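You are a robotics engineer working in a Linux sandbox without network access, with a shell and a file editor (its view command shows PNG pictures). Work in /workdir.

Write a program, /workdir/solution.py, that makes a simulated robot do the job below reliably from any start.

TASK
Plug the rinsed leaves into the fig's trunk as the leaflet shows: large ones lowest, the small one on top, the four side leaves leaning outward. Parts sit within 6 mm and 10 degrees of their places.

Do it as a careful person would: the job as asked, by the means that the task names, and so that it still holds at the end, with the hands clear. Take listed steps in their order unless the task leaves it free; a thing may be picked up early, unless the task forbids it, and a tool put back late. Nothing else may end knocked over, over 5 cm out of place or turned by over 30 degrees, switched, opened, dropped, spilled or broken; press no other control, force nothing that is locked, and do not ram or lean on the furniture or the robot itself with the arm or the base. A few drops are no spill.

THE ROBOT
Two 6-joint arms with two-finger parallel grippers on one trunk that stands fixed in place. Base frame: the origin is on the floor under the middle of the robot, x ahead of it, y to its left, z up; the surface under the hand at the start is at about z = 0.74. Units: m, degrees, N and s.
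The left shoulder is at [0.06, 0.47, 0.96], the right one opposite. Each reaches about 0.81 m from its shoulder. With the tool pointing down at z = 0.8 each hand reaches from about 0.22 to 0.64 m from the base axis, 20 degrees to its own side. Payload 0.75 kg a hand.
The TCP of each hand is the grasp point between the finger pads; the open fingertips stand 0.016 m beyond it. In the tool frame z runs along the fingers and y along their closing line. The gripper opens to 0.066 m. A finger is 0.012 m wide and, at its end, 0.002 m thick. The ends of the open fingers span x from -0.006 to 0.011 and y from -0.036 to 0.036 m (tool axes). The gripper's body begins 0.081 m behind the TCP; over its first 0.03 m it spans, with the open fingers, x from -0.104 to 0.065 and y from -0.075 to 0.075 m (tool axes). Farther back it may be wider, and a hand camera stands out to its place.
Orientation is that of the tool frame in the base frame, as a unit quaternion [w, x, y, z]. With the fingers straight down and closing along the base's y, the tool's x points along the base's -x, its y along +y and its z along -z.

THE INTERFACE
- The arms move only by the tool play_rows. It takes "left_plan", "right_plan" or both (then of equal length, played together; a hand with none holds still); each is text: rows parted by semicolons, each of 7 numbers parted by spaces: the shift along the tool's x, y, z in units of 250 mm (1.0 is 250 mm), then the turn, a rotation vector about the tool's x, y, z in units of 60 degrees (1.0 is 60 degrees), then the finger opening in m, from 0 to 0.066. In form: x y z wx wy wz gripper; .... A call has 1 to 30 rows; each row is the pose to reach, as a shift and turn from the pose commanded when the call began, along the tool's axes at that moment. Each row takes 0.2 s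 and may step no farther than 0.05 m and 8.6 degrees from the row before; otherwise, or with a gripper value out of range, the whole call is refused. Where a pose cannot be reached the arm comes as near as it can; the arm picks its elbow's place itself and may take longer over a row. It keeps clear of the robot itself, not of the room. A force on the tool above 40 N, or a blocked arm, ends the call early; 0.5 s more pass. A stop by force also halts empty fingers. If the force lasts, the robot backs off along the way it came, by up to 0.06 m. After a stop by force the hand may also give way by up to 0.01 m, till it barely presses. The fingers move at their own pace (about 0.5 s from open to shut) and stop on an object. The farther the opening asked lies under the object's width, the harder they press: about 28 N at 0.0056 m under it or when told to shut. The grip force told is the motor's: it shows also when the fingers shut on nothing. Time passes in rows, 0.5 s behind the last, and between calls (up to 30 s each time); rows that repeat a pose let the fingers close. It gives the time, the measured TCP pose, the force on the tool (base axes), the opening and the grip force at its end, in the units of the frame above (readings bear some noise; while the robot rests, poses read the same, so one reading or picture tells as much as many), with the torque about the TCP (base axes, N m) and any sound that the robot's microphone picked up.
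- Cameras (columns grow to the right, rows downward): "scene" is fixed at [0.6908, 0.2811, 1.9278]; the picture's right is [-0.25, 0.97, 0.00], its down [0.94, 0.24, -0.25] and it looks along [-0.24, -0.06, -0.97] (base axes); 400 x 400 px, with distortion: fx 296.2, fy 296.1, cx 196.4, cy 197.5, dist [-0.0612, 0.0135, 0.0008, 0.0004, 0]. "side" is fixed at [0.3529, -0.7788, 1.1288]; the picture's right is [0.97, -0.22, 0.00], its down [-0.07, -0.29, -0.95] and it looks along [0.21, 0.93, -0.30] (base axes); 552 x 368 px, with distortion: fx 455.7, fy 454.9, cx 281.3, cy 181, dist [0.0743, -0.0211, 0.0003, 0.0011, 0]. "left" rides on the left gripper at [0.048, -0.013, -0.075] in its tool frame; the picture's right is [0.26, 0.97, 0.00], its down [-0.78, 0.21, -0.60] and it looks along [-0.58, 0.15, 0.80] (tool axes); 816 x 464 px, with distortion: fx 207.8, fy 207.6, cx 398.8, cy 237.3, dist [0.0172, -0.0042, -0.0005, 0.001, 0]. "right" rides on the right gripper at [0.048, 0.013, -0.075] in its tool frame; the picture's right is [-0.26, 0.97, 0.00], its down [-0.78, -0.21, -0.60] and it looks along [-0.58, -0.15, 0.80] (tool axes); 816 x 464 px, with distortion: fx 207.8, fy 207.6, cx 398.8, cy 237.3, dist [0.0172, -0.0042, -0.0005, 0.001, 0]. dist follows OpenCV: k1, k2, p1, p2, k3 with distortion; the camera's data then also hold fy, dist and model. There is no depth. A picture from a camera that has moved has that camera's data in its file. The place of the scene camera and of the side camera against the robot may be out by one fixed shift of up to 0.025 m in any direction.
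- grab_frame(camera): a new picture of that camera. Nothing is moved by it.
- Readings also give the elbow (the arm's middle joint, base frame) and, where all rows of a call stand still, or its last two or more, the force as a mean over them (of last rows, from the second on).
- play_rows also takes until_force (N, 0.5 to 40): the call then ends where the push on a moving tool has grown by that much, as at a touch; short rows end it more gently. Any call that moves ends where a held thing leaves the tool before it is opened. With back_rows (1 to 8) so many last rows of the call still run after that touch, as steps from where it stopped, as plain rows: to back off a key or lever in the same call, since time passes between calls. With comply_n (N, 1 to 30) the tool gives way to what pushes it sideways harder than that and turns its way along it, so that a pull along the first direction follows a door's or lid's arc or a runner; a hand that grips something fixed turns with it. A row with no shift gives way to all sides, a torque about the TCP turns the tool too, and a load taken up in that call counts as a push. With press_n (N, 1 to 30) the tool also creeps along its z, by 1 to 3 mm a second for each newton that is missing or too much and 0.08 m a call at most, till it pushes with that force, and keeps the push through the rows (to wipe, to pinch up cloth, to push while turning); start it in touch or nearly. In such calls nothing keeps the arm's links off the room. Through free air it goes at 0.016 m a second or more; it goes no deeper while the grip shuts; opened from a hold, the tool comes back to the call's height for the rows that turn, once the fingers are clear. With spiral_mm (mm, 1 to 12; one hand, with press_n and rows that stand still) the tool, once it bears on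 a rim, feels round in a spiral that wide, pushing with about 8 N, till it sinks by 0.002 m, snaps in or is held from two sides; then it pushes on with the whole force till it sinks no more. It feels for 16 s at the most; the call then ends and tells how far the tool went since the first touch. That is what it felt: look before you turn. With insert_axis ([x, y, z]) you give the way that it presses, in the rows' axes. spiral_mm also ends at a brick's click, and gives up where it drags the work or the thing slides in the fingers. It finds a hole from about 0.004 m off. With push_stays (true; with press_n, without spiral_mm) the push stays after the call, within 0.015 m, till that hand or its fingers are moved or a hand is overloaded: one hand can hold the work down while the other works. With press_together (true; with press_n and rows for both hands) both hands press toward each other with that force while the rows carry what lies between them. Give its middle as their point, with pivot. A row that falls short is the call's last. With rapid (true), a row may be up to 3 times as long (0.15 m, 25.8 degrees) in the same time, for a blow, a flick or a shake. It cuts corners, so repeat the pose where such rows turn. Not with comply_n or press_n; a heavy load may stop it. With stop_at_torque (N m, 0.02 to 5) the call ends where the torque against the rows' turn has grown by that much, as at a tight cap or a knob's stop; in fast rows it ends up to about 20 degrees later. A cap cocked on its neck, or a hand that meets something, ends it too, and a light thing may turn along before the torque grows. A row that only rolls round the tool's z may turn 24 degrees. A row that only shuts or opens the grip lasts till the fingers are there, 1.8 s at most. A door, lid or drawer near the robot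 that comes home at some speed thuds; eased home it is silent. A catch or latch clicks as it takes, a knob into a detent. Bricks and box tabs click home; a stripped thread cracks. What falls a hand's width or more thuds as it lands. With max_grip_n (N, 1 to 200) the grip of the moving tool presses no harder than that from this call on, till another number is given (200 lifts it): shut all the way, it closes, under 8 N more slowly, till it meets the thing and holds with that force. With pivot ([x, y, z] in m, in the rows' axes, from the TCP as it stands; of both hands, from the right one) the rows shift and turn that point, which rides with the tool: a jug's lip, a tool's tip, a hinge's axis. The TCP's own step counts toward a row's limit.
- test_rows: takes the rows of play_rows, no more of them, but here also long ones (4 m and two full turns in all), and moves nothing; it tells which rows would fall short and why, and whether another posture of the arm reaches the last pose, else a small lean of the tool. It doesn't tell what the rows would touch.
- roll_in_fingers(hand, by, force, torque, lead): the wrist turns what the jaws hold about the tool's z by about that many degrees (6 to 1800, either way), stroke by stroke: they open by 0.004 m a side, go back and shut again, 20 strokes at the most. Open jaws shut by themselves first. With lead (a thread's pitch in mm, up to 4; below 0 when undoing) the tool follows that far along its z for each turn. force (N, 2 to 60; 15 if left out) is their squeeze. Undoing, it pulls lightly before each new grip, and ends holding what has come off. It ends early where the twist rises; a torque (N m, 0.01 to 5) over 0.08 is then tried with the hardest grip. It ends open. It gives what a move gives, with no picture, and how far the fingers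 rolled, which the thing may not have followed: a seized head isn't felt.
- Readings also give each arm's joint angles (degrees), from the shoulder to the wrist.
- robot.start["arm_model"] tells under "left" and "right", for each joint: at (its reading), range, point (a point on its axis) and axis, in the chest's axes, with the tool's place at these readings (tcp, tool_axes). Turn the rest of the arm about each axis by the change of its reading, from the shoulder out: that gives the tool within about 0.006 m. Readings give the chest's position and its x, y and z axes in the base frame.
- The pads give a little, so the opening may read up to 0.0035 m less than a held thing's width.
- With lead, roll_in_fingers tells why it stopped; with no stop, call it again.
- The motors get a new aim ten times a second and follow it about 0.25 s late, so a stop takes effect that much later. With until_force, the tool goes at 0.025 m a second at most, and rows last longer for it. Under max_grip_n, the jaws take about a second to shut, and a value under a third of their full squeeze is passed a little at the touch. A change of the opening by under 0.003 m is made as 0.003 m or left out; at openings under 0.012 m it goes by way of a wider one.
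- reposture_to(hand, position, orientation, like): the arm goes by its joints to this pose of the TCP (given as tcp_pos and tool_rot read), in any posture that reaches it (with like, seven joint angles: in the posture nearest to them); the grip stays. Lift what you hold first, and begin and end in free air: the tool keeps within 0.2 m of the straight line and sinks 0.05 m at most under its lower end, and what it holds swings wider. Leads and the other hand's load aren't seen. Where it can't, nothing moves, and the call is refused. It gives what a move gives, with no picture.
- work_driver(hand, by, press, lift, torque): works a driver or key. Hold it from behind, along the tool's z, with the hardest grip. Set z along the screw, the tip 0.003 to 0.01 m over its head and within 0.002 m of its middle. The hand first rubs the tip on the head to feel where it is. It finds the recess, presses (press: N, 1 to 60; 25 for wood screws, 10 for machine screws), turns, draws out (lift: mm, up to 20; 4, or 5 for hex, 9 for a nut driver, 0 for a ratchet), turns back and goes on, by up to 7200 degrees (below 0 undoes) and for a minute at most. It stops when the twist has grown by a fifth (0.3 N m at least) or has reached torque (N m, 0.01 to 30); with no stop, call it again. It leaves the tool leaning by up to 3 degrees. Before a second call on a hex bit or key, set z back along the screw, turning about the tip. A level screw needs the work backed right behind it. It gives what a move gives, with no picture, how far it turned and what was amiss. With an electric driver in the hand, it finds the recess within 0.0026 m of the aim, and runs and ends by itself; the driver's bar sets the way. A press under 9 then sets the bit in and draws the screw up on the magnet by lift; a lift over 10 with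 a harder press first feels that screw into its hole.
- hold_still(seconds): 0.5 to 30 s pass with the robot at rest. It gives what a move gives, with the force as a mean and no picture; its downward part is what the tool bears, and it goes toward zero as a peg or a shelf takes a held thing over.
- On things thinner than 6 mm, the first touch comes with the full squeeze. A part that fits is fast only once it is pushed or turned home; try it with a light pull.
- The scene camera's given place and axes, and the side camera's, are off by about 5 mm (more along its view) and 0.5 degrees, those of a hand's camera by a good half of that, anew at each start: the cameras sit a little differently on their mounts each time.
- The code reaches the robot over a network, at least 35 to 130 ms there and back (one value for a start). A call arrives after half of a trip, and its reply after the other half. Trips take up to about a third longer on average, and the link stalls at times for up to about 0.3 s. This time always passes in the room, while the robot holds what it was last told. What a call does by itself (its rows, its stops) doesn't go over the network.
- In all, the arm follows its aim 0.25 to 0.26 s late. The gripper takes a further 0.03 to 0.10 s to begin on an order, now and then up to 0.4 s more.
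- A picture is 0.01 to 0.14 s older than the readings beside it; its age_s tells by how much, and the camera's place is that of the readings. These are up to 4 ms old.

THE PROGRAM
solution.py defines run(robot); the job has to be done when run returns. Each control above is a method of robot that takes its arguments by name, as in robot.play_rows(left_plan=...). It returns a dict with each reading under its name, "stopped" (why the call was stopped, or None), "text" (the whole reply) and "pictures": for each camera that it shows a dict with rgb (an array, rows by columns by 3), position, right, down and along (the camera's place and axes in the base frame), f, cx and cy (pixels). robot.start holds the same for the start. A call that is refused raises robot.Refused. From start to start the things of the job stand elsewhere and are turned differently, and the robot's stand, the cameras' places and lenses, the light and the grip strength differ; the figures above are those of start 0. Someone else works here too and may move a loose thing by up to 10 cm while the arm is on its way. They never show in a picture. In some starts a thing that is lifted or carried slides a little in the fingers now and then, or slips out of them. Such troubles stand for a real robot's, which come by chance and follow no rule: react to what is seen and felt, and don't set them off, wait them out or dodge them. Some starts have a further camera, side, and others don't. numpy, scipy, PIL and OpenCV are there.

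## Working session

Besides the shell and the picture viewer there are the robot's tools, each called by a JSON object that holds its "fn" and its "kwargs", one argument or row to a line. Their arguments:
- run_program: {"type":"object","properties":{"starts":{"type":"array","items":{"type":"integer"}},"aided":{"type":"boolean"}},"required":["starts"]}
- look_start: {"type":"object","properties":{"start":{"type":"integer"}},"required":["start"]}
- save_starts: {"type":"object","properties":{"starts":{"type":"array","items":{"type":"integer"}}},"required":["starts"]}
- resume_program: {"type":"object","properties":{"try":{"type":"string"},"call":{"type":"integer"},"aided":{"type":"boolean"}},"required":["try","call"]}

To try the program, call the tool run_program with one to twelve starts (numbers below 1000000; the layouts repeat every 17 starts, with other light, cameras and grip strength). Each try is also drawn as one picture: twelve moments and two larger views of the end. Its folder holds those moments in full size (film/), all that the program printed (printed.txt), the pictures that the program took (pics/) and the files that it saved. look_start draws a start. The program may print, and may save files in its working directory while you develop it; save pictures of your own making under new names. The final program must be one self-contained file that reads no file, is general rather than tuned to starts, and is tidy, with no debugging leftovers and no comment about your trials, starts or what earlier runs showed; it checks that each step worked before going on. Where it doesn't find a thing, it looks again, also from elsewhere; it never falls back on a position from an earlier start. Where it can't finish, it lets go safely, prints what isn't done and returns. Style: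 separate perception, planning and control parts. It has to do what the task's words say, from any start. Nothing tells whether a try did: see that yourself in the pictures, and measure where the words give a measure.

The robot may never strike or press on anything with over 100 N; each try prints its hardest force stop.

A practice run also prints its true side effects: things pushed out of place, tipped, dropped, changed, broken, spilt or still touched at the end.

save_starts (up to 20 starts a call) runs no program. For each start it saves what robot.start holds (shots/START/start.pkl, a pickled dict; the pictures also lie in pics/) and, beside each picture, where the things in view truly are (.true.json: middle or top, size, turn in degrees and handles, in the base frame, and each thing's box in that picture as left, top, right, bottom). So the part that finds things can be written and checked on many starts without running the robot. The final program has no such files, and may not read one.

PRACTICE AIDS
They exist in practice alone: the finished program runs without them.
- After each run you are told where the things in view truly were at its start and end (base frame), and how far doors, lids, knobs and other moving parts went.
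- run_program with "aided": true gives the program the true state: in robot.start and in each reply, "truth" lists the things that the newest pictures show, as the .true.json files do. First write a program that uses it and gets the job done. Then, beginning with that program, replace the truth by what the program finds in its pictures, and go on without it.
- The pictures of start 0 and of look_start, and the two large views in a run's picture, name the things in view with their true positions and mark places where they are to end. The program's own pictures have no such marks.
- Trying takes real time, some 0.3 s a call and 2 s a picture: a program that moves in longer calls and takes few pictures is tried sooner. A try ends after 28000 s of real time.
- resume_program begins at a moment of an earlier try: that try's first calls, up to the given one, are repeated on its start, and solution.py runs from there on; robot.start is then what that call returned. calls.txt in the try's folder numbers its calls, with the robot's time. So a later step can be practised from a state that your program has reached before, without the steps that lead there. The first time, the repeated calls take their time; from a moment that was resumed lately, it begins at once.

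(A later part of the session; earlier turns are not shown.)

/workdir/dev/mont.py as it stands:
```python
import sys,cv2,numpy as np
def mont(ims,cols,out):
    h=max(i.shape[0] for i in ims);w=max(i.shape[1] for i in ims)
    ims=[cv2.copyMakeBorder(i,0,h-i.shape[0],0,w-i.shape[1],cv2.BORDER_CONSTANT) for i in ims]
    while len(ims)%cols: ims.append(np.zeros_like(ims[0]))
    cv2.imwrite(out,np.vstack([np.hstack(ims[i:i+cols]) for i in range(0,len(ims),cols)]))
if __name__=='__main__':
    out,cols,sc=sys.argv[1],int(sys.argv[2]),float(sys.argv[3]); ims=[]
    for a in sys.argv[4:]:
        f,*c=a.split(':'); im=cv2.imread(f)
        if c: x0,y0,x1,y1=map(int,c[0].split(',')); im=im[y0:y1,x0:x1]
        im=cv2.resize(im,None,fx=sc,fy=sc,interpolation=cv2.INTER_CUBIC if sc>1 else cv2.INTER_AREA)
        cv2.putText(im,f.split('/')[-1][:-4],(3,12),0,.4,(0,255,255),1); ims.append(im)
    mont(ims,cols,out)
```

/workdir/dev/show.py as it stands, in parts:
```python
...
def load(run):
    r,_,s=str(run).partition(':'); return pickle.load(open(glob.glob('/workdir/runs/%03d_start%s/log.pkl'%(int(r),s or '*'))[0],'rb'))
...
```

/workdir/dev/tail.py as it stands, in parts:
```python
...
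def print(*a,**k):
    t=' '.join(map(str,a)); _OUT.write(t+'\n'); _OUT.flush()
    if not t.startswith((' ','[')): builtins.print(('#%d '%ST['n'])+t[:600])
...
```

```bash
cd /workdir; cat src/f_arm.py dev/tail.py dev/ed.py build.sh dev/lg.sh dev/show.py; ls dev tmp runs
```

```text
# ==================================================================== control: the arms

def tool_pose(reply, name):
    w, x, y, z = reply[name + "_tool_rot"]
    return pose(reply[name + "_tcp_pos"], Rotation.from_quat([x, y, z, w]).as_matrix())


class Arm:
    """Drives one arm along joint paths, aiming past each joint's goal by as much as weight and friction hold it back."""

    FRICTION = np.array([0.11, 0.74, 0.38, 0.15, 0.18, 0.2]) * DEG
    SAG = np.array([0, 2.2, 1.65, 4.6, 1.5, 0]) * DEG  # per metre of lever
    JITTER = np.array([0.1, 0.16, 0.17, 0.22, 0.19, 0.25]) * DEG

    def __init__(self, robot, name, world, arms):
        self.robot, self.name, self.world, self.arms = robot, name, world, arms
        self.hand, self.chain = world.hands[name], Chain(name)
        self.read(robot.start)
        self.aim, self.asked = self.q, self.opening
        self.leads = np.array([-self.FRICTION, self.FRICTION])

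    def read(self, reply):
        self.q, self.opening = np.delete(reply[self.name + "_joint angles"], 2) * DEG, reply[self.name + "_width"]
        self.sharpen(tool_pose(reply, self.name), 0.04 * DEG)

    def sharpen(self, T, doubt):
        """Corrects the joints' readings, which are off by about doubt, by a reading of the tool's pose."""
        weight = 1 / spread(0.1, 0.06)
        J, rest = self.chain.jacobian(self.q) * weight[:, None], step_of(inv(self.chain.tool(self.q)) @ T)
        self.q = self.q + np.linalg.solve(J.T @ J + np.eye(6) / doubt ** 2, J.T @ (rest * weight))
        self.world.note_arm(self.name, self.q, self.opening)

    def call(self, control, **arguments):
        """Calls one of the robot's controls, and reads both arms from its reply."""
        try:
            reply = getattr(self.robot, control)(**arguments)
        except self.robot.Refused as refusal:
            raise Trouble(f"the {self.name} arm refused a move: {refusal}") from None
        for arm in self.arms.values():
            arm.read(reply)
        return reply

    def play(self, aims, opening=None):
        """Plays one row for each aim of the joints."""
        self.asked = self.asked if opening is None else opening
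        for first in range(0, len(aims), 30):
            batch, start = aims[first:first + 30], inv(self.chain.tool(self.aim))
            steps = [step_of(start @ self.chain.tool(q)) / spread(250, 60) for q in batch]
            rows = ";".join(" ".join(f"{value:.6f}" for value in (*step, self.asked)) for step in steps)
            reply = self.call("play_rows", **{self.name + "_plan": rows})
            self.aim = batch[-1]
            if reply["stopped"] or "short" in reply["text"]:
                self.aim = self.q
                raise Trouble(f"the {self.name} arm was stopped: {reply['stopped'] or 'it fell short'}")

    def reposture(self, T):
        q = self.chain.joints(T)
        x, y, z, w = Rotation.from_matrix(T[:3, :3]).as_quat().tolist()
        self.call("reposture_to", hand=self.name, position=T[:3, 3].tolist(), orientation=[w, x, y, z],
                  like=np.insert(q / DEG, 2, 0).tolist())
        self.aim = q

    def sag(self, q):
        T, axes, points = self.chain.links(q)
        return self.SAG * np.cross(axes, backed(T, 0.1)[:3, 3] - points)[:, 2]

    def follow(self, path, pace, opening=None, free=True):
        """Moves through postures by at most pace a row. A move through free air refines the friction estimates."""
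        start, last, way, aims = self.q, self.q, np.zeros(6), [self.aim]
        for q in path:
            way = np.where(np.abs(q - last) > 0.03 * DEG, np.sign(q - last), way)
            lead = self.leads.mean(0) + way * (self.leads[1] - self.leads[0]) / 2
            first, goal = last + lead + self.sag(last), q + lead + self.sag(q)
            aims += self.rows(aims[-1], first, 30 * MM) + self.rows(first, goal, pace)
            last = q
        self.play(aims[1:] + aims[-1:] * 2, opening)
        if free:
            lag = np.clip(last - self.q, -0.6 * DEG, 0.6 * DEG) * (way != 0)
            self.leads += lag * np.where([way < 0, way > 0], 0.25, 0.15)

    def rows(self, start, goal, pace):
        """Aims from start to goal, so many that no row is longer than pace or turns by much."""
        samples = [self.chain.tool(q) for q in np.linspace(start, goal, 6)]
        shift, turn = 5 * np.max([gap(A, B) for A, B in zip(samples, samples[1:])], 0)
        count = int(np.ceil(max(shift / pace, turn / min(7.5 * DEG, pace / MM * 0.3 * DEG + DEG)) - 1e-3))
        return list(np.linspace(start, goal, count + 1)[1:])

    def posture(self, T):
        if self.chain.leeway(q := self.hand.joints(T)) < -4 * DEG:
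            raise Trouble(f"the {self.name} arm cannot reach that far")
        return q

    def glide(self, T, pace=10 * MM, opening=None, free=True):
        """Moves the hand along a straight line."""
        start = self.hand.pose
        poses = [between(start, T, share) for share in np.linspace(0, 1, int(gap(start, T)[0] / (25 * MM)) + 2)[1:]]
        path = [self.posture(T) for T in poses]
        if np.abs(np.diff([self.q, *path], axis=0)).max() > 60 * DEG:
            raise Trouble(f"the {self.name} wrist would have to turn over")
        self.follow(path, pace, opening, free)

    def settle(self, T, point, tolerance, tries=8):
        """Trims a point of the hand, and its axes, with as few joints as will do. Returns whether it had to."""
        for attempt in range(tries):
            now = self.hand.pose
            turn = np.kron(np.eye(2), now[:3, :3]) @ adjoint(pose(-point)) / tolerance[:, None]
            error = turn @ step_of(inv(now) @ T)
            if length(error) < 1:
                return attempt > 0
            J, options = turn @ self.chain.jacobian(self.q), []
            for moving in np.array(list(itertools.product((0, 1), repeat=6))[1:]):
                change = np.linalg.solve((J * moving).T @ (J * moving) + np.eye(6) / (8 * DEG) ** 2, (J * moving).T @ error)
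                rest = length(error - J @ change)
                options.append((max(rest, 0.8), rest ** 2 + np.sum((J * moving * self.JITTER) ** 2), tuple(change)))
            self.follow([self.q + min(options)[2]], 10 * MM)
        return True

    def dipped(self, q, point, way):
        """The posture q after the shoulder alone has lowered a point of the hand by this way."""
        arm = apply(self.hand.links(q)[0], point) - self.chain.shoulder
        return q + np.eye(6)[1] * way / (arm @ rot(UP * self.chain.sign * q[0]) @ AHEAD)

    def holds(self):
        return self.asked == 0 and 2.5 * MM < self.opening < 14 * MM

    def grip(self, opening):
        self.play([self.aim] * 4, opening)



# ---- development logging
import pickle,time,traceback,re
np.set_printoptions(precision=2,suppress=True,linewidth=220)
U6=np.repeat([1e3,1/DEG],3); LOG=[]; MOVES=[]; ST={'n':0,'calls':0,'t':0}
class Spy:
    def __init__(s,r): s.r=r; s.start=r.start; s.Refused=r.Refused
    def __getattr__(s,k):
        def f(**a):
            rep=getattr(s.r,k)(**a); ST['calls']+=1; ST['t']=rep.get('t',ST['t']); ST['rep']=rep
            if rep.get('stopped') or 'short' in rep['text']: print('   !!',ST['calls'],rep['stopped'],'|',rep['text'][:500].replace('\n',' '))
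            return rep
        return f
def _wrap(cls,name,pre=None,post=None):
    f=getattr(cls,name)
    def g(s,*a,**k):
        c=pre(s,*a,**k) if pre else None; r=f(s,*a,**k)
        if post: post(s,c,r,*a,**k)
        return r
    setattr(cls,name,g)
def _pic(s,c,r,name):
    if name in HANDS:
        cam=inv(s.arms[name].chain.tool(s.arms[name].q))@r.pose; dd=step_of(inv(ST.setdefault('m'+name,cam))@cam)*U6
        pass
    ST['n']+=1; d=dict(ST['rep']['pictures'][name]); d['rgb']=cv2.imencode('.png',d['rgb'])[1]
    LOG.append(dict(n=ST['n'],name=name,pic=d,truth=ST['rep'].get('truth'),call=ST['calls'],q={h:a.q for h,a in s.arms.items()},fits=[],state=_state(s.world)))
def _state(W): return dict(P=W.covariance.copy(),lost=[b.name for b in W.lost],b=[(b.parent.name if b.parent else None,b.local.copy(),getattr(b,'errors',None),getattr(b,'readings',None),getattr(b,'hand',None)) for b in W.bodies],open={h:a.opening for h,a in ST['W'].arms.items()})
_wrap(Worker,'picture',post=_pic)
def _ref(s,c,r,T,cov,st): ST['ref']=ST.get('ref',[])+[(s.count,r[2],r[0],float(r[0]@np.linalg.solve(cov,r[0])),s.project(T@nudge(r[0]))[0],np.sqrt(np.diag(r[1])))]
_wrap(Outline,'refine',post=_ref)
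def _fit(s,c,r,name,pic,b,least):
    fs=ST.get('ref'); f=fs and fs[0]; w=False
    for g,lead in zip((fs or [])[1:],(.03,.1,.15,.15) if s.holder(b) else (.12,)):
        if g[1]>max(f[1]+lead,.6): f=g; w=True
    e=LOG[-1]; e['fits'].append((b.name,r,f,inv(s.cameras[name].pose)@b.pose)); e['after']=_state(s)
    print('   #%d %s sees %s: %s'%(ST['n'],name[0],b.name[:11],r)+(' n%d s%.2f%s m%.0f %s'%(f[0],f[1],' WIDE(%.2f)'%fs[0][1] if w else '',f[3],np.round(f[2]*U6,1)) if f else ''))
_wrap(World,'fit',pre=lambda *a:ST.pop('ref',None),post=_fit)
def _nm(x): return x.name if isinstance(x,Body) else x if isinstance(x,str) else ''
for _n in 'set_up survey shift_pot draw hand_over line_up enter push_home inspect search take let_go travel view rest withdraw plant recover pick_up put_pot_back leave'.split():
    if hasattr(Worker,_n): _wrap(Worker,_n,pre=lambda s,*a,_n=_n,**k:print('%s[c%d t%.0f r%.0f cpu%.0f] %s %s'%(' ' if _n in('take','let_go','travel','rest','view','withdraw') else '',ST['calls'],ST['t'],time.time()-ST['t0'],time.process_time(),_n,' '.join(filter(None,map(_nm,a)))),flush=True))
def _fol(s,c,r,path,*a,**k): MOVES.append((s.name,c,path,s.q,s.aim,k.get('free',a[2] if len(a)>2 else True)))
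_wrap(Arm,'follow',pre=lambda s,*a,**k:s.q,post=_fol)
def _err(s,T): return np.round(np.r_[(s.hand.pose[:3,3]-T[:3,3])*1e3,gap(s.hand.pose,T)[1]/DEG],1)
_wrap(Arm,'glide',post=lambda s,c,r,T,*a,**k:print('    glide',s.name[0],_err(s,T),'F',np.round(ST['rep'][s.name+'_ft_force'])))
_wrap(Arm,'settle',pre=lambda s,T,*a,**k:(ST['calls'],_err(s,T)),post=lambda s,c,r,T,*a,**k:ST['calls']>c[0] and print('    settle',c[1],'x%d'%(ST['calls']-c[0]),_err(s,T)))
_wrap(Arm,'grip',post=lambda s,c,r,o:print('    grip',s.name[0],o,'->',s.opening))
def _watch(s,c,r,names,*bs,**k):
    W=s.world
    for b in bs:
        if b in W.leaves:
            if W.pot in bs:
                seat=min(SEATS[b.size],key=lambda T:gap(W.pot.pose@T,b.pose)[1]); print('    in seat',np.round(step_of(inv(W.pot.pose@seat)@b.pose)*U6,1),'tip',np.round(apply(inv(W.pot.pose@seat)@b.pose,-UP*PEG)*1e3,1),'pot tilt %.1f'%(np.arccos(min(1,W.pot.pose[2,2]))/DEG))
            elif b.parent in W.hands.values():
                G=inv(b.local); print('    held az %.0f pitch %.0f roll %.0f pad'%(bearing(G[:3,2])/DEG,-np.arcsin(G[2,2])/DEG,np.arcsin(G[2,1])/DEG),np.round(apply(G,PAD)*1e3,1))
_wrap(Worker,'watch',post=_watch)
def _restore(w,path,n):
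    e=[e for e in pickle.load(open(path,'rb'))['log'] if e['n']==n][0]; S=e['after']; W=w.world; by={b.name:b for b in W.bodies}
    W.covariance=S['P']; W.lost={by[k] for k in S['lost']}
    for b,(p,l,er,rd,h) in zip(W.bodies,S['b']):
        b.parent,b.local=by.get(p),l
        if er is not None: b.errors,b.readings=er,rd
        if h: b.hand=h
    for a in w.arms.values(): a.read(w.robot.start)
import builtins
_OUT=open('trace.txt','w'); _SUM=[]
def print(*a,**k):
    t=' '.join(map(str,a)); _OUT.write(t+'\n'); _OUT.flush()
    if not t.startswith((' ','[')): builtins.print(('#%d '%ST['n'])+t[:600])
def run(robot):
    ST['t0']=time.time(); w=ST['W']=Worker(Spy(robot))
    try: (globals().get('trial') or Worker.work)(w)
    except Trouble as e: print('TROUBLE',e,[f.name for f in traceback.extract_tb(e.__traceback__) if f.name!='g'])
    except Exception: traceback.print_exc(file=__import__('sys').stdout)
    print('undone',[l.name for l in w.undone()],'back',w.pot_is_back(),'END calls',ST['calls'],'pics',ST['n'],'t',ST['t'],'real',round(time.time()-ST['t0']),'cpu',round(time.process_time()))
    pickle.dump(dict(log=LOG,moves=MOVES),open('log.pkl','wb'))
import os; os.chdir('/workdir')
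def sub(p,a,b):
    s=open(p).read(); assert a in s,(p,a); open(p,'w').write(s.replace(a,b))
def cut(p,a,b,new):
    s=open(p).read(); i=s.index(a); j=s.index(b,i) if b else len(s); open(p,'w').write(s[:i]+new+s[j:])
A,B,C,D,E,F,G=['src/'+n for n in sorted(os.listdir('src')) if n.endswith('.py')][:7]
#!/bin/bash
cd /workdir; if [ "$1" = final ]; then cat src/*.py > solution.py; else cat src/*.py dev/tail.py "$@" > solution.py; fi; python3 -m py_compile solution.py
#!/bin/bash
# lg.sh RUN START FROM-PATTERN [lines]
f=runs/$(printf %03d $1)_start$2/trace.txt
awk -v p="$3" '$0~p{f=1} f' $f | sed 's/ sd\[.*//; s/  */ /g; s/\[ /[/g; s/ sees / /; s/-0\. /0 /g; s/\b0\. /0 /g; s/\. / /g; s/True/T/; s/False/F/' | cut -c1-120 | head -${4:-60}
"""show.py RUN n[,n..] [scale] [half]: overlay of the logged fits"""
exec(open('/workdir/dev/off.py').read())
def load(run):
    r,_,s=str(run).partition(':'); return pickle.load(open(glob.glob('/workdir/runs/%03d_start%s/log.pkl'%(int(r),s or '*'))[0],'rb'))
def pic_of(e): d=dict(e['pic']); d['rgb']=cv2.imdecode(d['rgb'],1); return Picture(d)
def world_at(e,key='state'):
    W=World(); S=e[key]; by={b.name:b for b in W.bodies}; W.covariance=S['P'].copy(); W.lost={by[k] for k in S['lost']}
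    for b,(p,l,er,rd,h) in zip(W.bodies,S['b']):
        b.parent,b.local=by.get(p),l
        if er is not None: b.errors,b.readings=er,rd
        if h: b.hand=h
    for h in HANDS: W.hands[h].shape=hand_shape(round(S['open'][h],4))
    return W,by
if __name__=='__main__' and sys.argv[0].endswith('show.py'):
    L={e['n']:e for e in load(sys.argv[1])['log']}; s=float(sys.argv[3]) if len(sys.argv)>3 else 1.5; hw=int(sys.argv[4]) if len(sys.argv)>4 else 150; ims=[]
    for n in map(int,sys.argv[2].split(',')):
        e=L[n]; p=pic_of(e); sets=[(f[4],(255,0,255) if r else (255,255,0)) for _,r,f,_ in e['fits'] if f]
        if e['name']=='scene': crop=None
        else: crop=(405-hw,max(0,130-hw),405+hw,max(0,130-hw)+int(hw*1.7))
        im=draw(p,sets,None,s,.8) if crop is None else draw(p,sets,None,s,.8)[int(crop[1]*s):int(crop[3]*s),int(crop[0]*s):int(crop[2]*s)]
        cv2.putText(im,f"{n} {e['name']}",(3,14),0,.5,(0,255,255),1); ims.append(im)
    mont(ims,max(1,1400//max(i.shape[1] for i in ims)),'/workdir/tmp/a.png')
dev:
blk7.pkl
body.py
cam.py
clear0.py
clear1.py
ed.py
fing.py
fing2.pkl
fit0.py
fitblk.py
fitfing.py
fitfing2.py
fitleaf.py
fitleaf2.py
full.py
kin.py
leaf_lm.pkl
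leaf_lms.pkl
lg.sh
lib0.py
lib1.py
mont.py
off.py
replay.py
show.py
st1.py
st2.py
t_arm.py
t_stair.py
tail.py
tr1.py
tr2.py
vis0.py

runs:
002_start1
003_start2
004_start2
005_start2
006_start2
007_start2
008_start2
009_start2
010_start2
011_start2
012_start2
013_start2
014_start2
015_start2
016_start2
017_start2
018_start2
019_start2
020_start2
021_start2
021_start3
021_start5
022_start0
022_start1
022_start3
022_start4
022_start5
022_start6
022_start7
022_start8
023_start0
023_start3
023_start6
023_start7
024_start17
024_start18
024_start19
024_start20
024_start21
024_start22
024_start23
024_start24
024_start25
024_start26
024_start27
024_start28

tmp:
a.png
an.py
b.png
b1.png
b2.png
col.npy
g1.py
g2.py
g3.py
g4.py
m1.py
o1
o2
p1.py
s1.py
scenes.png
sides.png
slip.py
sol_024.py
t1.py
t10.py
t11.py
t2.py
t3.py
t4.py
t5.py
t6.py
t7.py
t8.py
t9.py
v.py
w0.pkl
w1.pkl
w10.pkl
w11.pkl
w12.pkl
w13.pkl
w14.pkl
w15.pkl
w16.pkl
w2.pkl
w3.pkl
w4.pkl
w5.pkl
w6.pkl
w7.pkl
w8.pkl
w9.pkl
```

View /workdir/start0/pics/000_side.png

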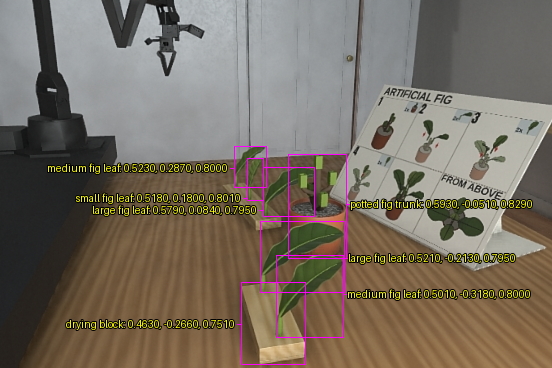

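```bash
cd /workdir; cat tmp/t4.py dev/tr2.py dev/off.py; ls runs/024_start25; dev/lg.sh 24 25 'put_pot_back' 40
```

```text
import os; os.environ['OMP_NUM_THREADS']=os.environ['OPENBLAS_NUM_THREADS']='1'
exec(open('/workdir/dev/off.py').read())
ap=lambda G:(round(bearing(G[:3,2])/DEG),round(-np.arcsin(G[2,2])/DEG))
def job(n):
    W=world_of(n); t=time.time(); home=W.pot.pose; o=['%d home %s %d'%(n,home[:2,3],round(wrap(2*heading(home))/2/DEG))]
    def move(ls):
        H=pot_holds(W); m,T=plan_workplace(W,ls,home,H)
        if m>0:
            m2,(_,h,G)=plan_carrying(W,H,T); o.append('\n   [%d] -> %.2f %s %d %s %s %.2f t%.0f|'%(len(ls),m,((T-home)[:2,3]*1e3).round(),round(wrap(heading(T)-heading(home))/DEG),h[0],ap(G),m2,time.time()-t))
        else: o.append('\n   [%d] NO PLACE'%len(ls))
        return m,T
    for k,l in enumerate(W.leaves):
        if workability(W,W.leaves[k:],W.pot.pose)<.4:
            for c in (5,4):
                m,T=move(W.leaves[k:c])
                if m>.5: break
            if m>0: W.pot.local=T
        T=W.pot.pose; m0,seats=plan_seats(W,[x for x in W.leaves[k:] if x.size==l.size],T); m,opt=plan_plugging(W,l,seats[:1],T,away=[])
        if not opt: o.append('FAIL'); break
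        o.append('%s%s %.2f %s|'%(l.size[0],l.hand[0],m,ap(opt[2]))); W.place(l,W.pot,opt[1],spread(1,1))
    for _ in range(4):
        d,a=astray(W.pot.pose,home)
        if d<.035 and a<18*DEG: break
        p=a<15*DEG and plan_push(W,home)
        if p: W.pot.local=pose(p[2])@W.pot.pose; o.append('push %s %s pitch %d left %.0f t%.0f'%(p[0],(p[2][:2]*1e3).round(),ap(p[1])[1],astray(W.pot.pose,home)[0]*1e3,time.time()-t))
        else:
            m,T=move([])
            if m>0: W.pot.local=T
    return ' '.join(o)
import multiprocessing as mp
for r in mp.Pool(2).imap(job,map(int,sys.argv[1:])): print(r,flush=True)
def trial(w):
    W=w.world; w.set_up(); w.survey(); rg=np.random.default_rng(int(W.pot.pose[0,3]*1e4))
    for k,leaf in enumerate(W.leaves):
        y={0:.02,1:-.12,2:.3,3:-.27,4:.16}[k]; name=leaf.hand
        w.draw(leaf,free_seats(W,leaf.size)); hand=W.hands[name]; room=Room(W,name)
        for _ in range(3000):
            T=pose([.29,y,rg.uniform(.9,1.0)],Rotation.random(random_state=rg).as_matrix() if k%2==0 else rot(UP*rg.uniform(-3,3)))@inv(leaf.local)
            if hand.ease([T])>.9 and room.least([T])>.035: break
        w.travel(name,T); print('drop',leaf.size,np.round(leaf.pose[:3,3],3),np.round(leaf.pose[:3,2],2)); w.arms[name].grip(WIDE); P=leaf.pose; W.place(leaf,None,P,spread(1,1)); W.lost.add(leaf)
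        w.rest(name); w.picture('scene')
        w.travel(name,pose([.25,y,.93],pointing(0,75*DEG)),WIDE); w.picture(name); w.rest(name)
import sys,pickle,json,time,glob,types
import os
sys.path.insert(0,'/workdir/dev')
for f in sorted(glob.glob('/workdir/src/[a-z]_*.py')): exec(compile(open(f).read(),f,'exec'))
np.set_printoptions(precision=2,suppress=True,linewidth=200)
from mont import mont
def draw(pic,sets,crop=None,s=2,gamma=1):
    im=cv2.resize((255*(pic.image[...,::-1]/255)**gamma).astype('uint8'),None,fx=s,fy=s,interpolation=cv2.INTER_CUBIC)
    for U,col in sets:
        for u in U:
            if abs(u).max()<3000: cv2.circle(im,tuple((((u+.5)*s-.5)*16).astype(int)),12,col,-1,cv2.LINE_AA,4)
    if crop is not None: x0,y0,x1,y1=[max(0,int(v)) for v in crop]; im=im[int(y0*s):int(y1*s),int(x0*s):int(x1*s)]
    return im
def start(n): return pickle.load(open(f'/workdir/shots/{n}/start.pkl','rb'))
def truth(n): 
    d={}
    for f in glob.glob(f'/workdir/shots/{n}/pics/*.true.json'):
        for t in json.load(open(f))['things']: d[(t['name'],tuple(t['centre']))]=t
    return list(d.values())
def world_of(n):
    import os
    st=start(n); W=World(); f=f'/workdir/tmp/w{n}.pkl'
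    for h in HANDS: W.note_arm(h,np.delete(st[h+'_joint angles'],2)*DEG,st[h+'_width'])
    if not os.path.exists(f):
        pic=Picture(st['pictures']['scene']); W.place(W.cameras['scene'],None,pic.pose,spread(15,.6))
        for b in [W.pot]+W.blocks: W.seek('scene',pic,b,[.5,0],[.25,.48])
        d=[t for t in truth(n) if t['name'].startswith('pot')][0]['centre']-W.pot.pose[:3,3]; d[2]=0
        pickle.dump([upright([*(b.pose[:3,3]+d)[:2],TABLE],heading(b.pose)) for b in [W.pot]+W.blocks],open(f,'wb'))
    for b,T in zip([W.pot]+W.blocks,pickle.load(open(f,'rb'))): W.place(b,None,T,spread(1,1))
    W.lost=set()
    for h in HANDS:
        W.note_arm(h,W.hands[h].joints(rest_pose(h)),.05); W.place(W.cameras[h],W.hands[h],pose([.048,.013 if h=='right' else -.013,-.075]),spread(1,1))
    for l in W.leaves: l.hand='left' if l.pose[1,3]>W.pot.pose[1,3] else 'right'
    return W
def ap(G): z=G[:3,2]; return (round(bearing(z)/DEG),round(-np.arcsin(z[2])/DEG))
U6=np.repeat([1e3,1/DEG],3); np.set_printoptions(precision=2,suppress=True,linewidth=200)
calls.txt
film
film.png
log.pkl
pics
printed.txt
solution.py
trace.txt
[c528 t768 r994 cpu98] put_pot_back 
Trying again: there is no room to push the pot back.
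[c528 t768 r994 cpu98] recover 
 [c528 t768 r994 cpu98] withdraw left
 [c528 t768 r994 cpu98] rest left
 [c530 t773 r996 cpu98] withdraw right
 [c530 t773 r996 cpu98] rest right
 [c532 t778 r999 cpu98] withdraw left
 [c532 t778 r999 cpu98] rest left
 [c533 t778 r1000 cpu98] withdraw right
 [c533 t778 r1000 cpu98] rest right
[c534 t779 r1000 cpu98] survey 
 #236 s pot: T n412 s0.77 m0 [-0.2 -0.1 -0.1 -0.1 0.1 -0.1]
 #236 s long block: T n91 s1.00 m0 [0 0 0 0 0 -0.]
 #236 s short block: T n79 s0.92 m1 [0.2 0 0.1 0 0 0 ]
[c535 t779 r1001 cpu98] put_pot_back 
Trying again: there is no room to push the pot back.
[c535 t779 r1001 cpu98] recover 
 [c535 t779 r1001 cpu98] withdraw left
 [c535 t779 r1001 cpu98] rest left
 [c536 t780 r1002 cpu98] withdraw right
 [c536 t780 r1002 cpu98] rest right
 [c537 t781 r1002 cpu98] withdraw left
 [c537 t781 r1002 cpu98] rest left
 [c538 t782 r1002 cpu98] withdraw right
 [c538 t782 r1002 cpu98] rest right
[c539 t782 r1003 cpu98] survey 
 #237 s pot: T n410 s0.77 m0 [-0.1 -0.2 -0.1 -0.1 0 0 ]
 #237 s long block: T n91 s1.00 m0 [0 0 0 0 0 -0.]
 #237 s short block: T n79 s0.91 m1 [0.2 0 0.1 0 0 0 ]
[c540 t782 r1004 cpu99] put_pot_back 
Trying again: there is no room to push the pot back.
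[c540 t782 r1004 cpu99] recover 
 [c540 t782 r1004 cpu99] withdraw left
 [c540 t782 r1004 cpu99] rest left
 [c541 t784 r1004 cpu99] withdraw right
 [c541 t784 r1004 cpu99] rest right
 [c542 t784 r1005 cpu99] withdraw left
 [c542 t784 r1005 cpu99] rest left
 [c543 t785 r1005 cpu99] withdraw right
```

```bash
cd /workdir; cat > tmp/h1.py <<'E'
import pickle,numpy as np,glob
np.set_printoptions(precision=1,suppress=True)
for f in sorted(glob.glob('runs/024_*/log.pkl')):
    L=pickle.load(open(f,'rb'))['log']
    es=[e for e in L if any(x[0]=='pot' and x[1] for x in e['fits'])]
    e0=es[0]; hs=[e for e in es if e['name']!='scene'][:3]
    p=lambda e:e['after']['b'][7][1][:3,3]*1e3
    print(f[5:17],p(e0),[p(e)-p(e0) for e in hs[::2]],'cam',(L[-1]['state']['b'][0][1]-L[0]['state']['b'][0][1])[:3,3]*1e3)
E
python3 tmp/h1.py; dev/lg.sh 24 17 'push_home' 400 | grep -A14 push_home | head -90
```

```text
024_start17/ [575.1 -47.3 740. ] [array([10. ,  5.2, -0. ]), array([ 9.8,  5.3, -0. ])] cam [  9.6  -3.1 -12. ]
024_start18/ [603.  -50.3 740. ] [array([-18.3,  -3.6,  -0. ]), array([-18.5,  -2.9,  -0. ])] cam [-13.4  -7.8 -18.7]
024_start19/ [600.9 -51.7 740. ] [array([-5.8, 11.8,  0. ]), array([-6.4, 11.4,  0. ])] cam [-8.3 -1.2 -6.2]
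024_start20/ [615.  -17.1 740. ] [array([ 0.1, -7.4, -0. ]), array([ 0.5, -7.8, -0. ])] cam [ 0.6 -7.7 -3.8]
024_start21/ [615.4 -69.  740. ] [array([ -3.2, -13. ,   0. ]), array([ -3.6, -13.1,   0. ])] cam [ -7.2   4.  -14.6]
024_start22/ [621.9 -96.6 740. ] [array([ 2.3,  1.7, -0. ]), array([ 2.5,  1.7, -0. ])] cam [-3.6 -7.3 -0.4]
024_start23/ [581.6 -32.2 740. ] [array([ 4.7,  6.9, -0. ]), array([ 5.4,  6.3, -0. ])] cam [ -3.7   2.4 -12.2]
024_start24/ [ 604.8 -101.4  740. ] [array([-8.2,  9.6, -0. ]), array([-6.9, 11.1, -0. ])] cam [-4.3 -0.2 -6.2]
024_start25/ [623.9 -33.3 740. ] [array([  1.2, -12.6,  -0. ]), array([  1.3, -12.7,  -0. ])] cam [  1.2 -18.1 -17. ]
024_start26/ [604.5 -59.7 740. ] [array([-7.2, -4.1,  0. ]), array([-6.2, -4. ,  0. ])] cam [  4.  -22.9  -3. ]
024_start27/ [620.8 -87.4 740. ] [array([-12.1,   3. ,  -0. ]), array([-12.2,   2.6,  -0. ])] cam [ -8.5  -9.8 -24. ]
024_start28/ [600.4 -14.2 740. ] [array([-11.3,  -3.3,   0. ]), array([-12.1,  -4. ,   0. ])] cam [-10.4  -1.7  -8.6]
[c120 t204 r226 cpu27] push_home large leaf of the long block
 glide l [1 0 2.3 0.2] F [-5 5 5.]
 glide l [0.1 0 0 0.1] F [-1 1 0.]
 [c122 t209 r228 cpu27] let_go left
 grip l 0.016 -> 0.016
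 glide l [-0.4 -0.5 -2.5 0.3] F [5 -3 -5.]
 glide l [-0.8 1 -1.8 0.2] F [4 -2 -6.]
 #52 l pot: T n275 s0.88 m0 [-0.5 1.1 0.4 0.4 0 -0.1]
 #52 l large leaf : T n66 s0.95 m2 [0.4 -0.5 0.5 0.9 1.6 1.7]
 #53 r pot: T n349 s0.92 m1 [0.1 -0.5 0.1 -0.3 -0.1 0 ]
 #53 r large leaf : T n174 s0.90 m1 [0.3 0.2 -0.2 -0.2 1 0.2]
[c127 t215 r234 cpu28] survey 
 #54 s pot: T n186 s0.91 m1 [1.6 -1.3 0.4 -0.1 0.1 0.2]
 #54 s long block: T n159 s0.90 WIDE(0.65) m1 [-1.2 3.6 0.3 0 -0.1 -1 ]
 #54 s short block: T n165 s0.91 m0 [0 -0.2 0.5 -0.1 0 -0.1]
--
[c232 t350 r391 cpu43] push_home large leaf of the short block
 glide r [1.3 0.1 1.8 0.3] F [-3 -5 5.]
 glide r [0.1 0 0.1 0.1] F [-1 -2 -0.]
 [c234 t355 r394 cpu43] let_go right
 grip r 0.016 -> 0.0156
 glide r [0.6 -0.8 -0.3 0.4] F [3 4 -6.]
 glide r [0 -0.9 -0.5 0.3] F [2 3 -5.]
 #102 r pot: T n297 s0.89 m0 [0.1 -0.2 0.2 -0.4 -0.1 -0.2]
 #102 r large leaf : T n69 s0.92 m1 [0.4 0.3 0.5 -0.1 1.8 -0.4]
 #103 l pot: T n364 s0.88 m0 [0.1 -0.2 0.3 0.1 -0.1 0.1]
 #103 l large leaf : T n251 s0.61 m2 [-0.1 0 -0.6 0.5 1.8 -1 ]
[c239 t361 r400 cpu44] survey 
 #104 s pot: T n250 s0.87 m0 [0 -0.2 -0.2 0 0.1 0.1]
 #104 s long block: T n166 s0.86 m0 [0 0 0.1 0 0 0 ]
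 #104 s short block: T n109 s0.93 m0 [0.1 -0.2 0 -0.1 0 0 ]
--
[c319 t468 r562 cpu56] push_home medium leaf of the long block
 glide l [0.3 -0.4 2.3 0.3] F [-2 8 5.]
 glide l [0 -0.1 0.1 0.2] F [-1 4 -0.]
 [c321 t472 r567 cpu56] let_go left
 grip l 0.016 -> 0.0156
 glide l [0 0.3 -4.7 0.5] F [3 -9 -6.]
 glide l [-0.8 0.8 -3.3 0.7] F [2 -9 -5.]
 #146 l pot: T n288 s0.92 m0 [0.5 -0.1 0.2 0 -0.3 0 ]
 #146 l medium leaf: T n58 s0.94 m2 [0.1 0.2 -0.8 -1.4 3.8 -0.1]
 #147 r pot: T n227 s0.84 m0 [0 0.1 0.1 -0.1 0 -0.2]
 #147 r medium leaf: T n82 s0.76 m0 [0 -0.1 0.2 0.1 -0.6 -0.3]
[c326 t478 r574 cpu57] survey 
 #148 s pot: T n129 s0.90 m0 [0.1 -0.3 -0.3 0 0 0.2]
 #148 s long block: T n121 s0.88 m0 [0 0.1 0 0.1 -0.1 0 ]
 #148 s short block: T n84 s0.96 m0 [0 -0.1 0.1 0 0 0 ]
```

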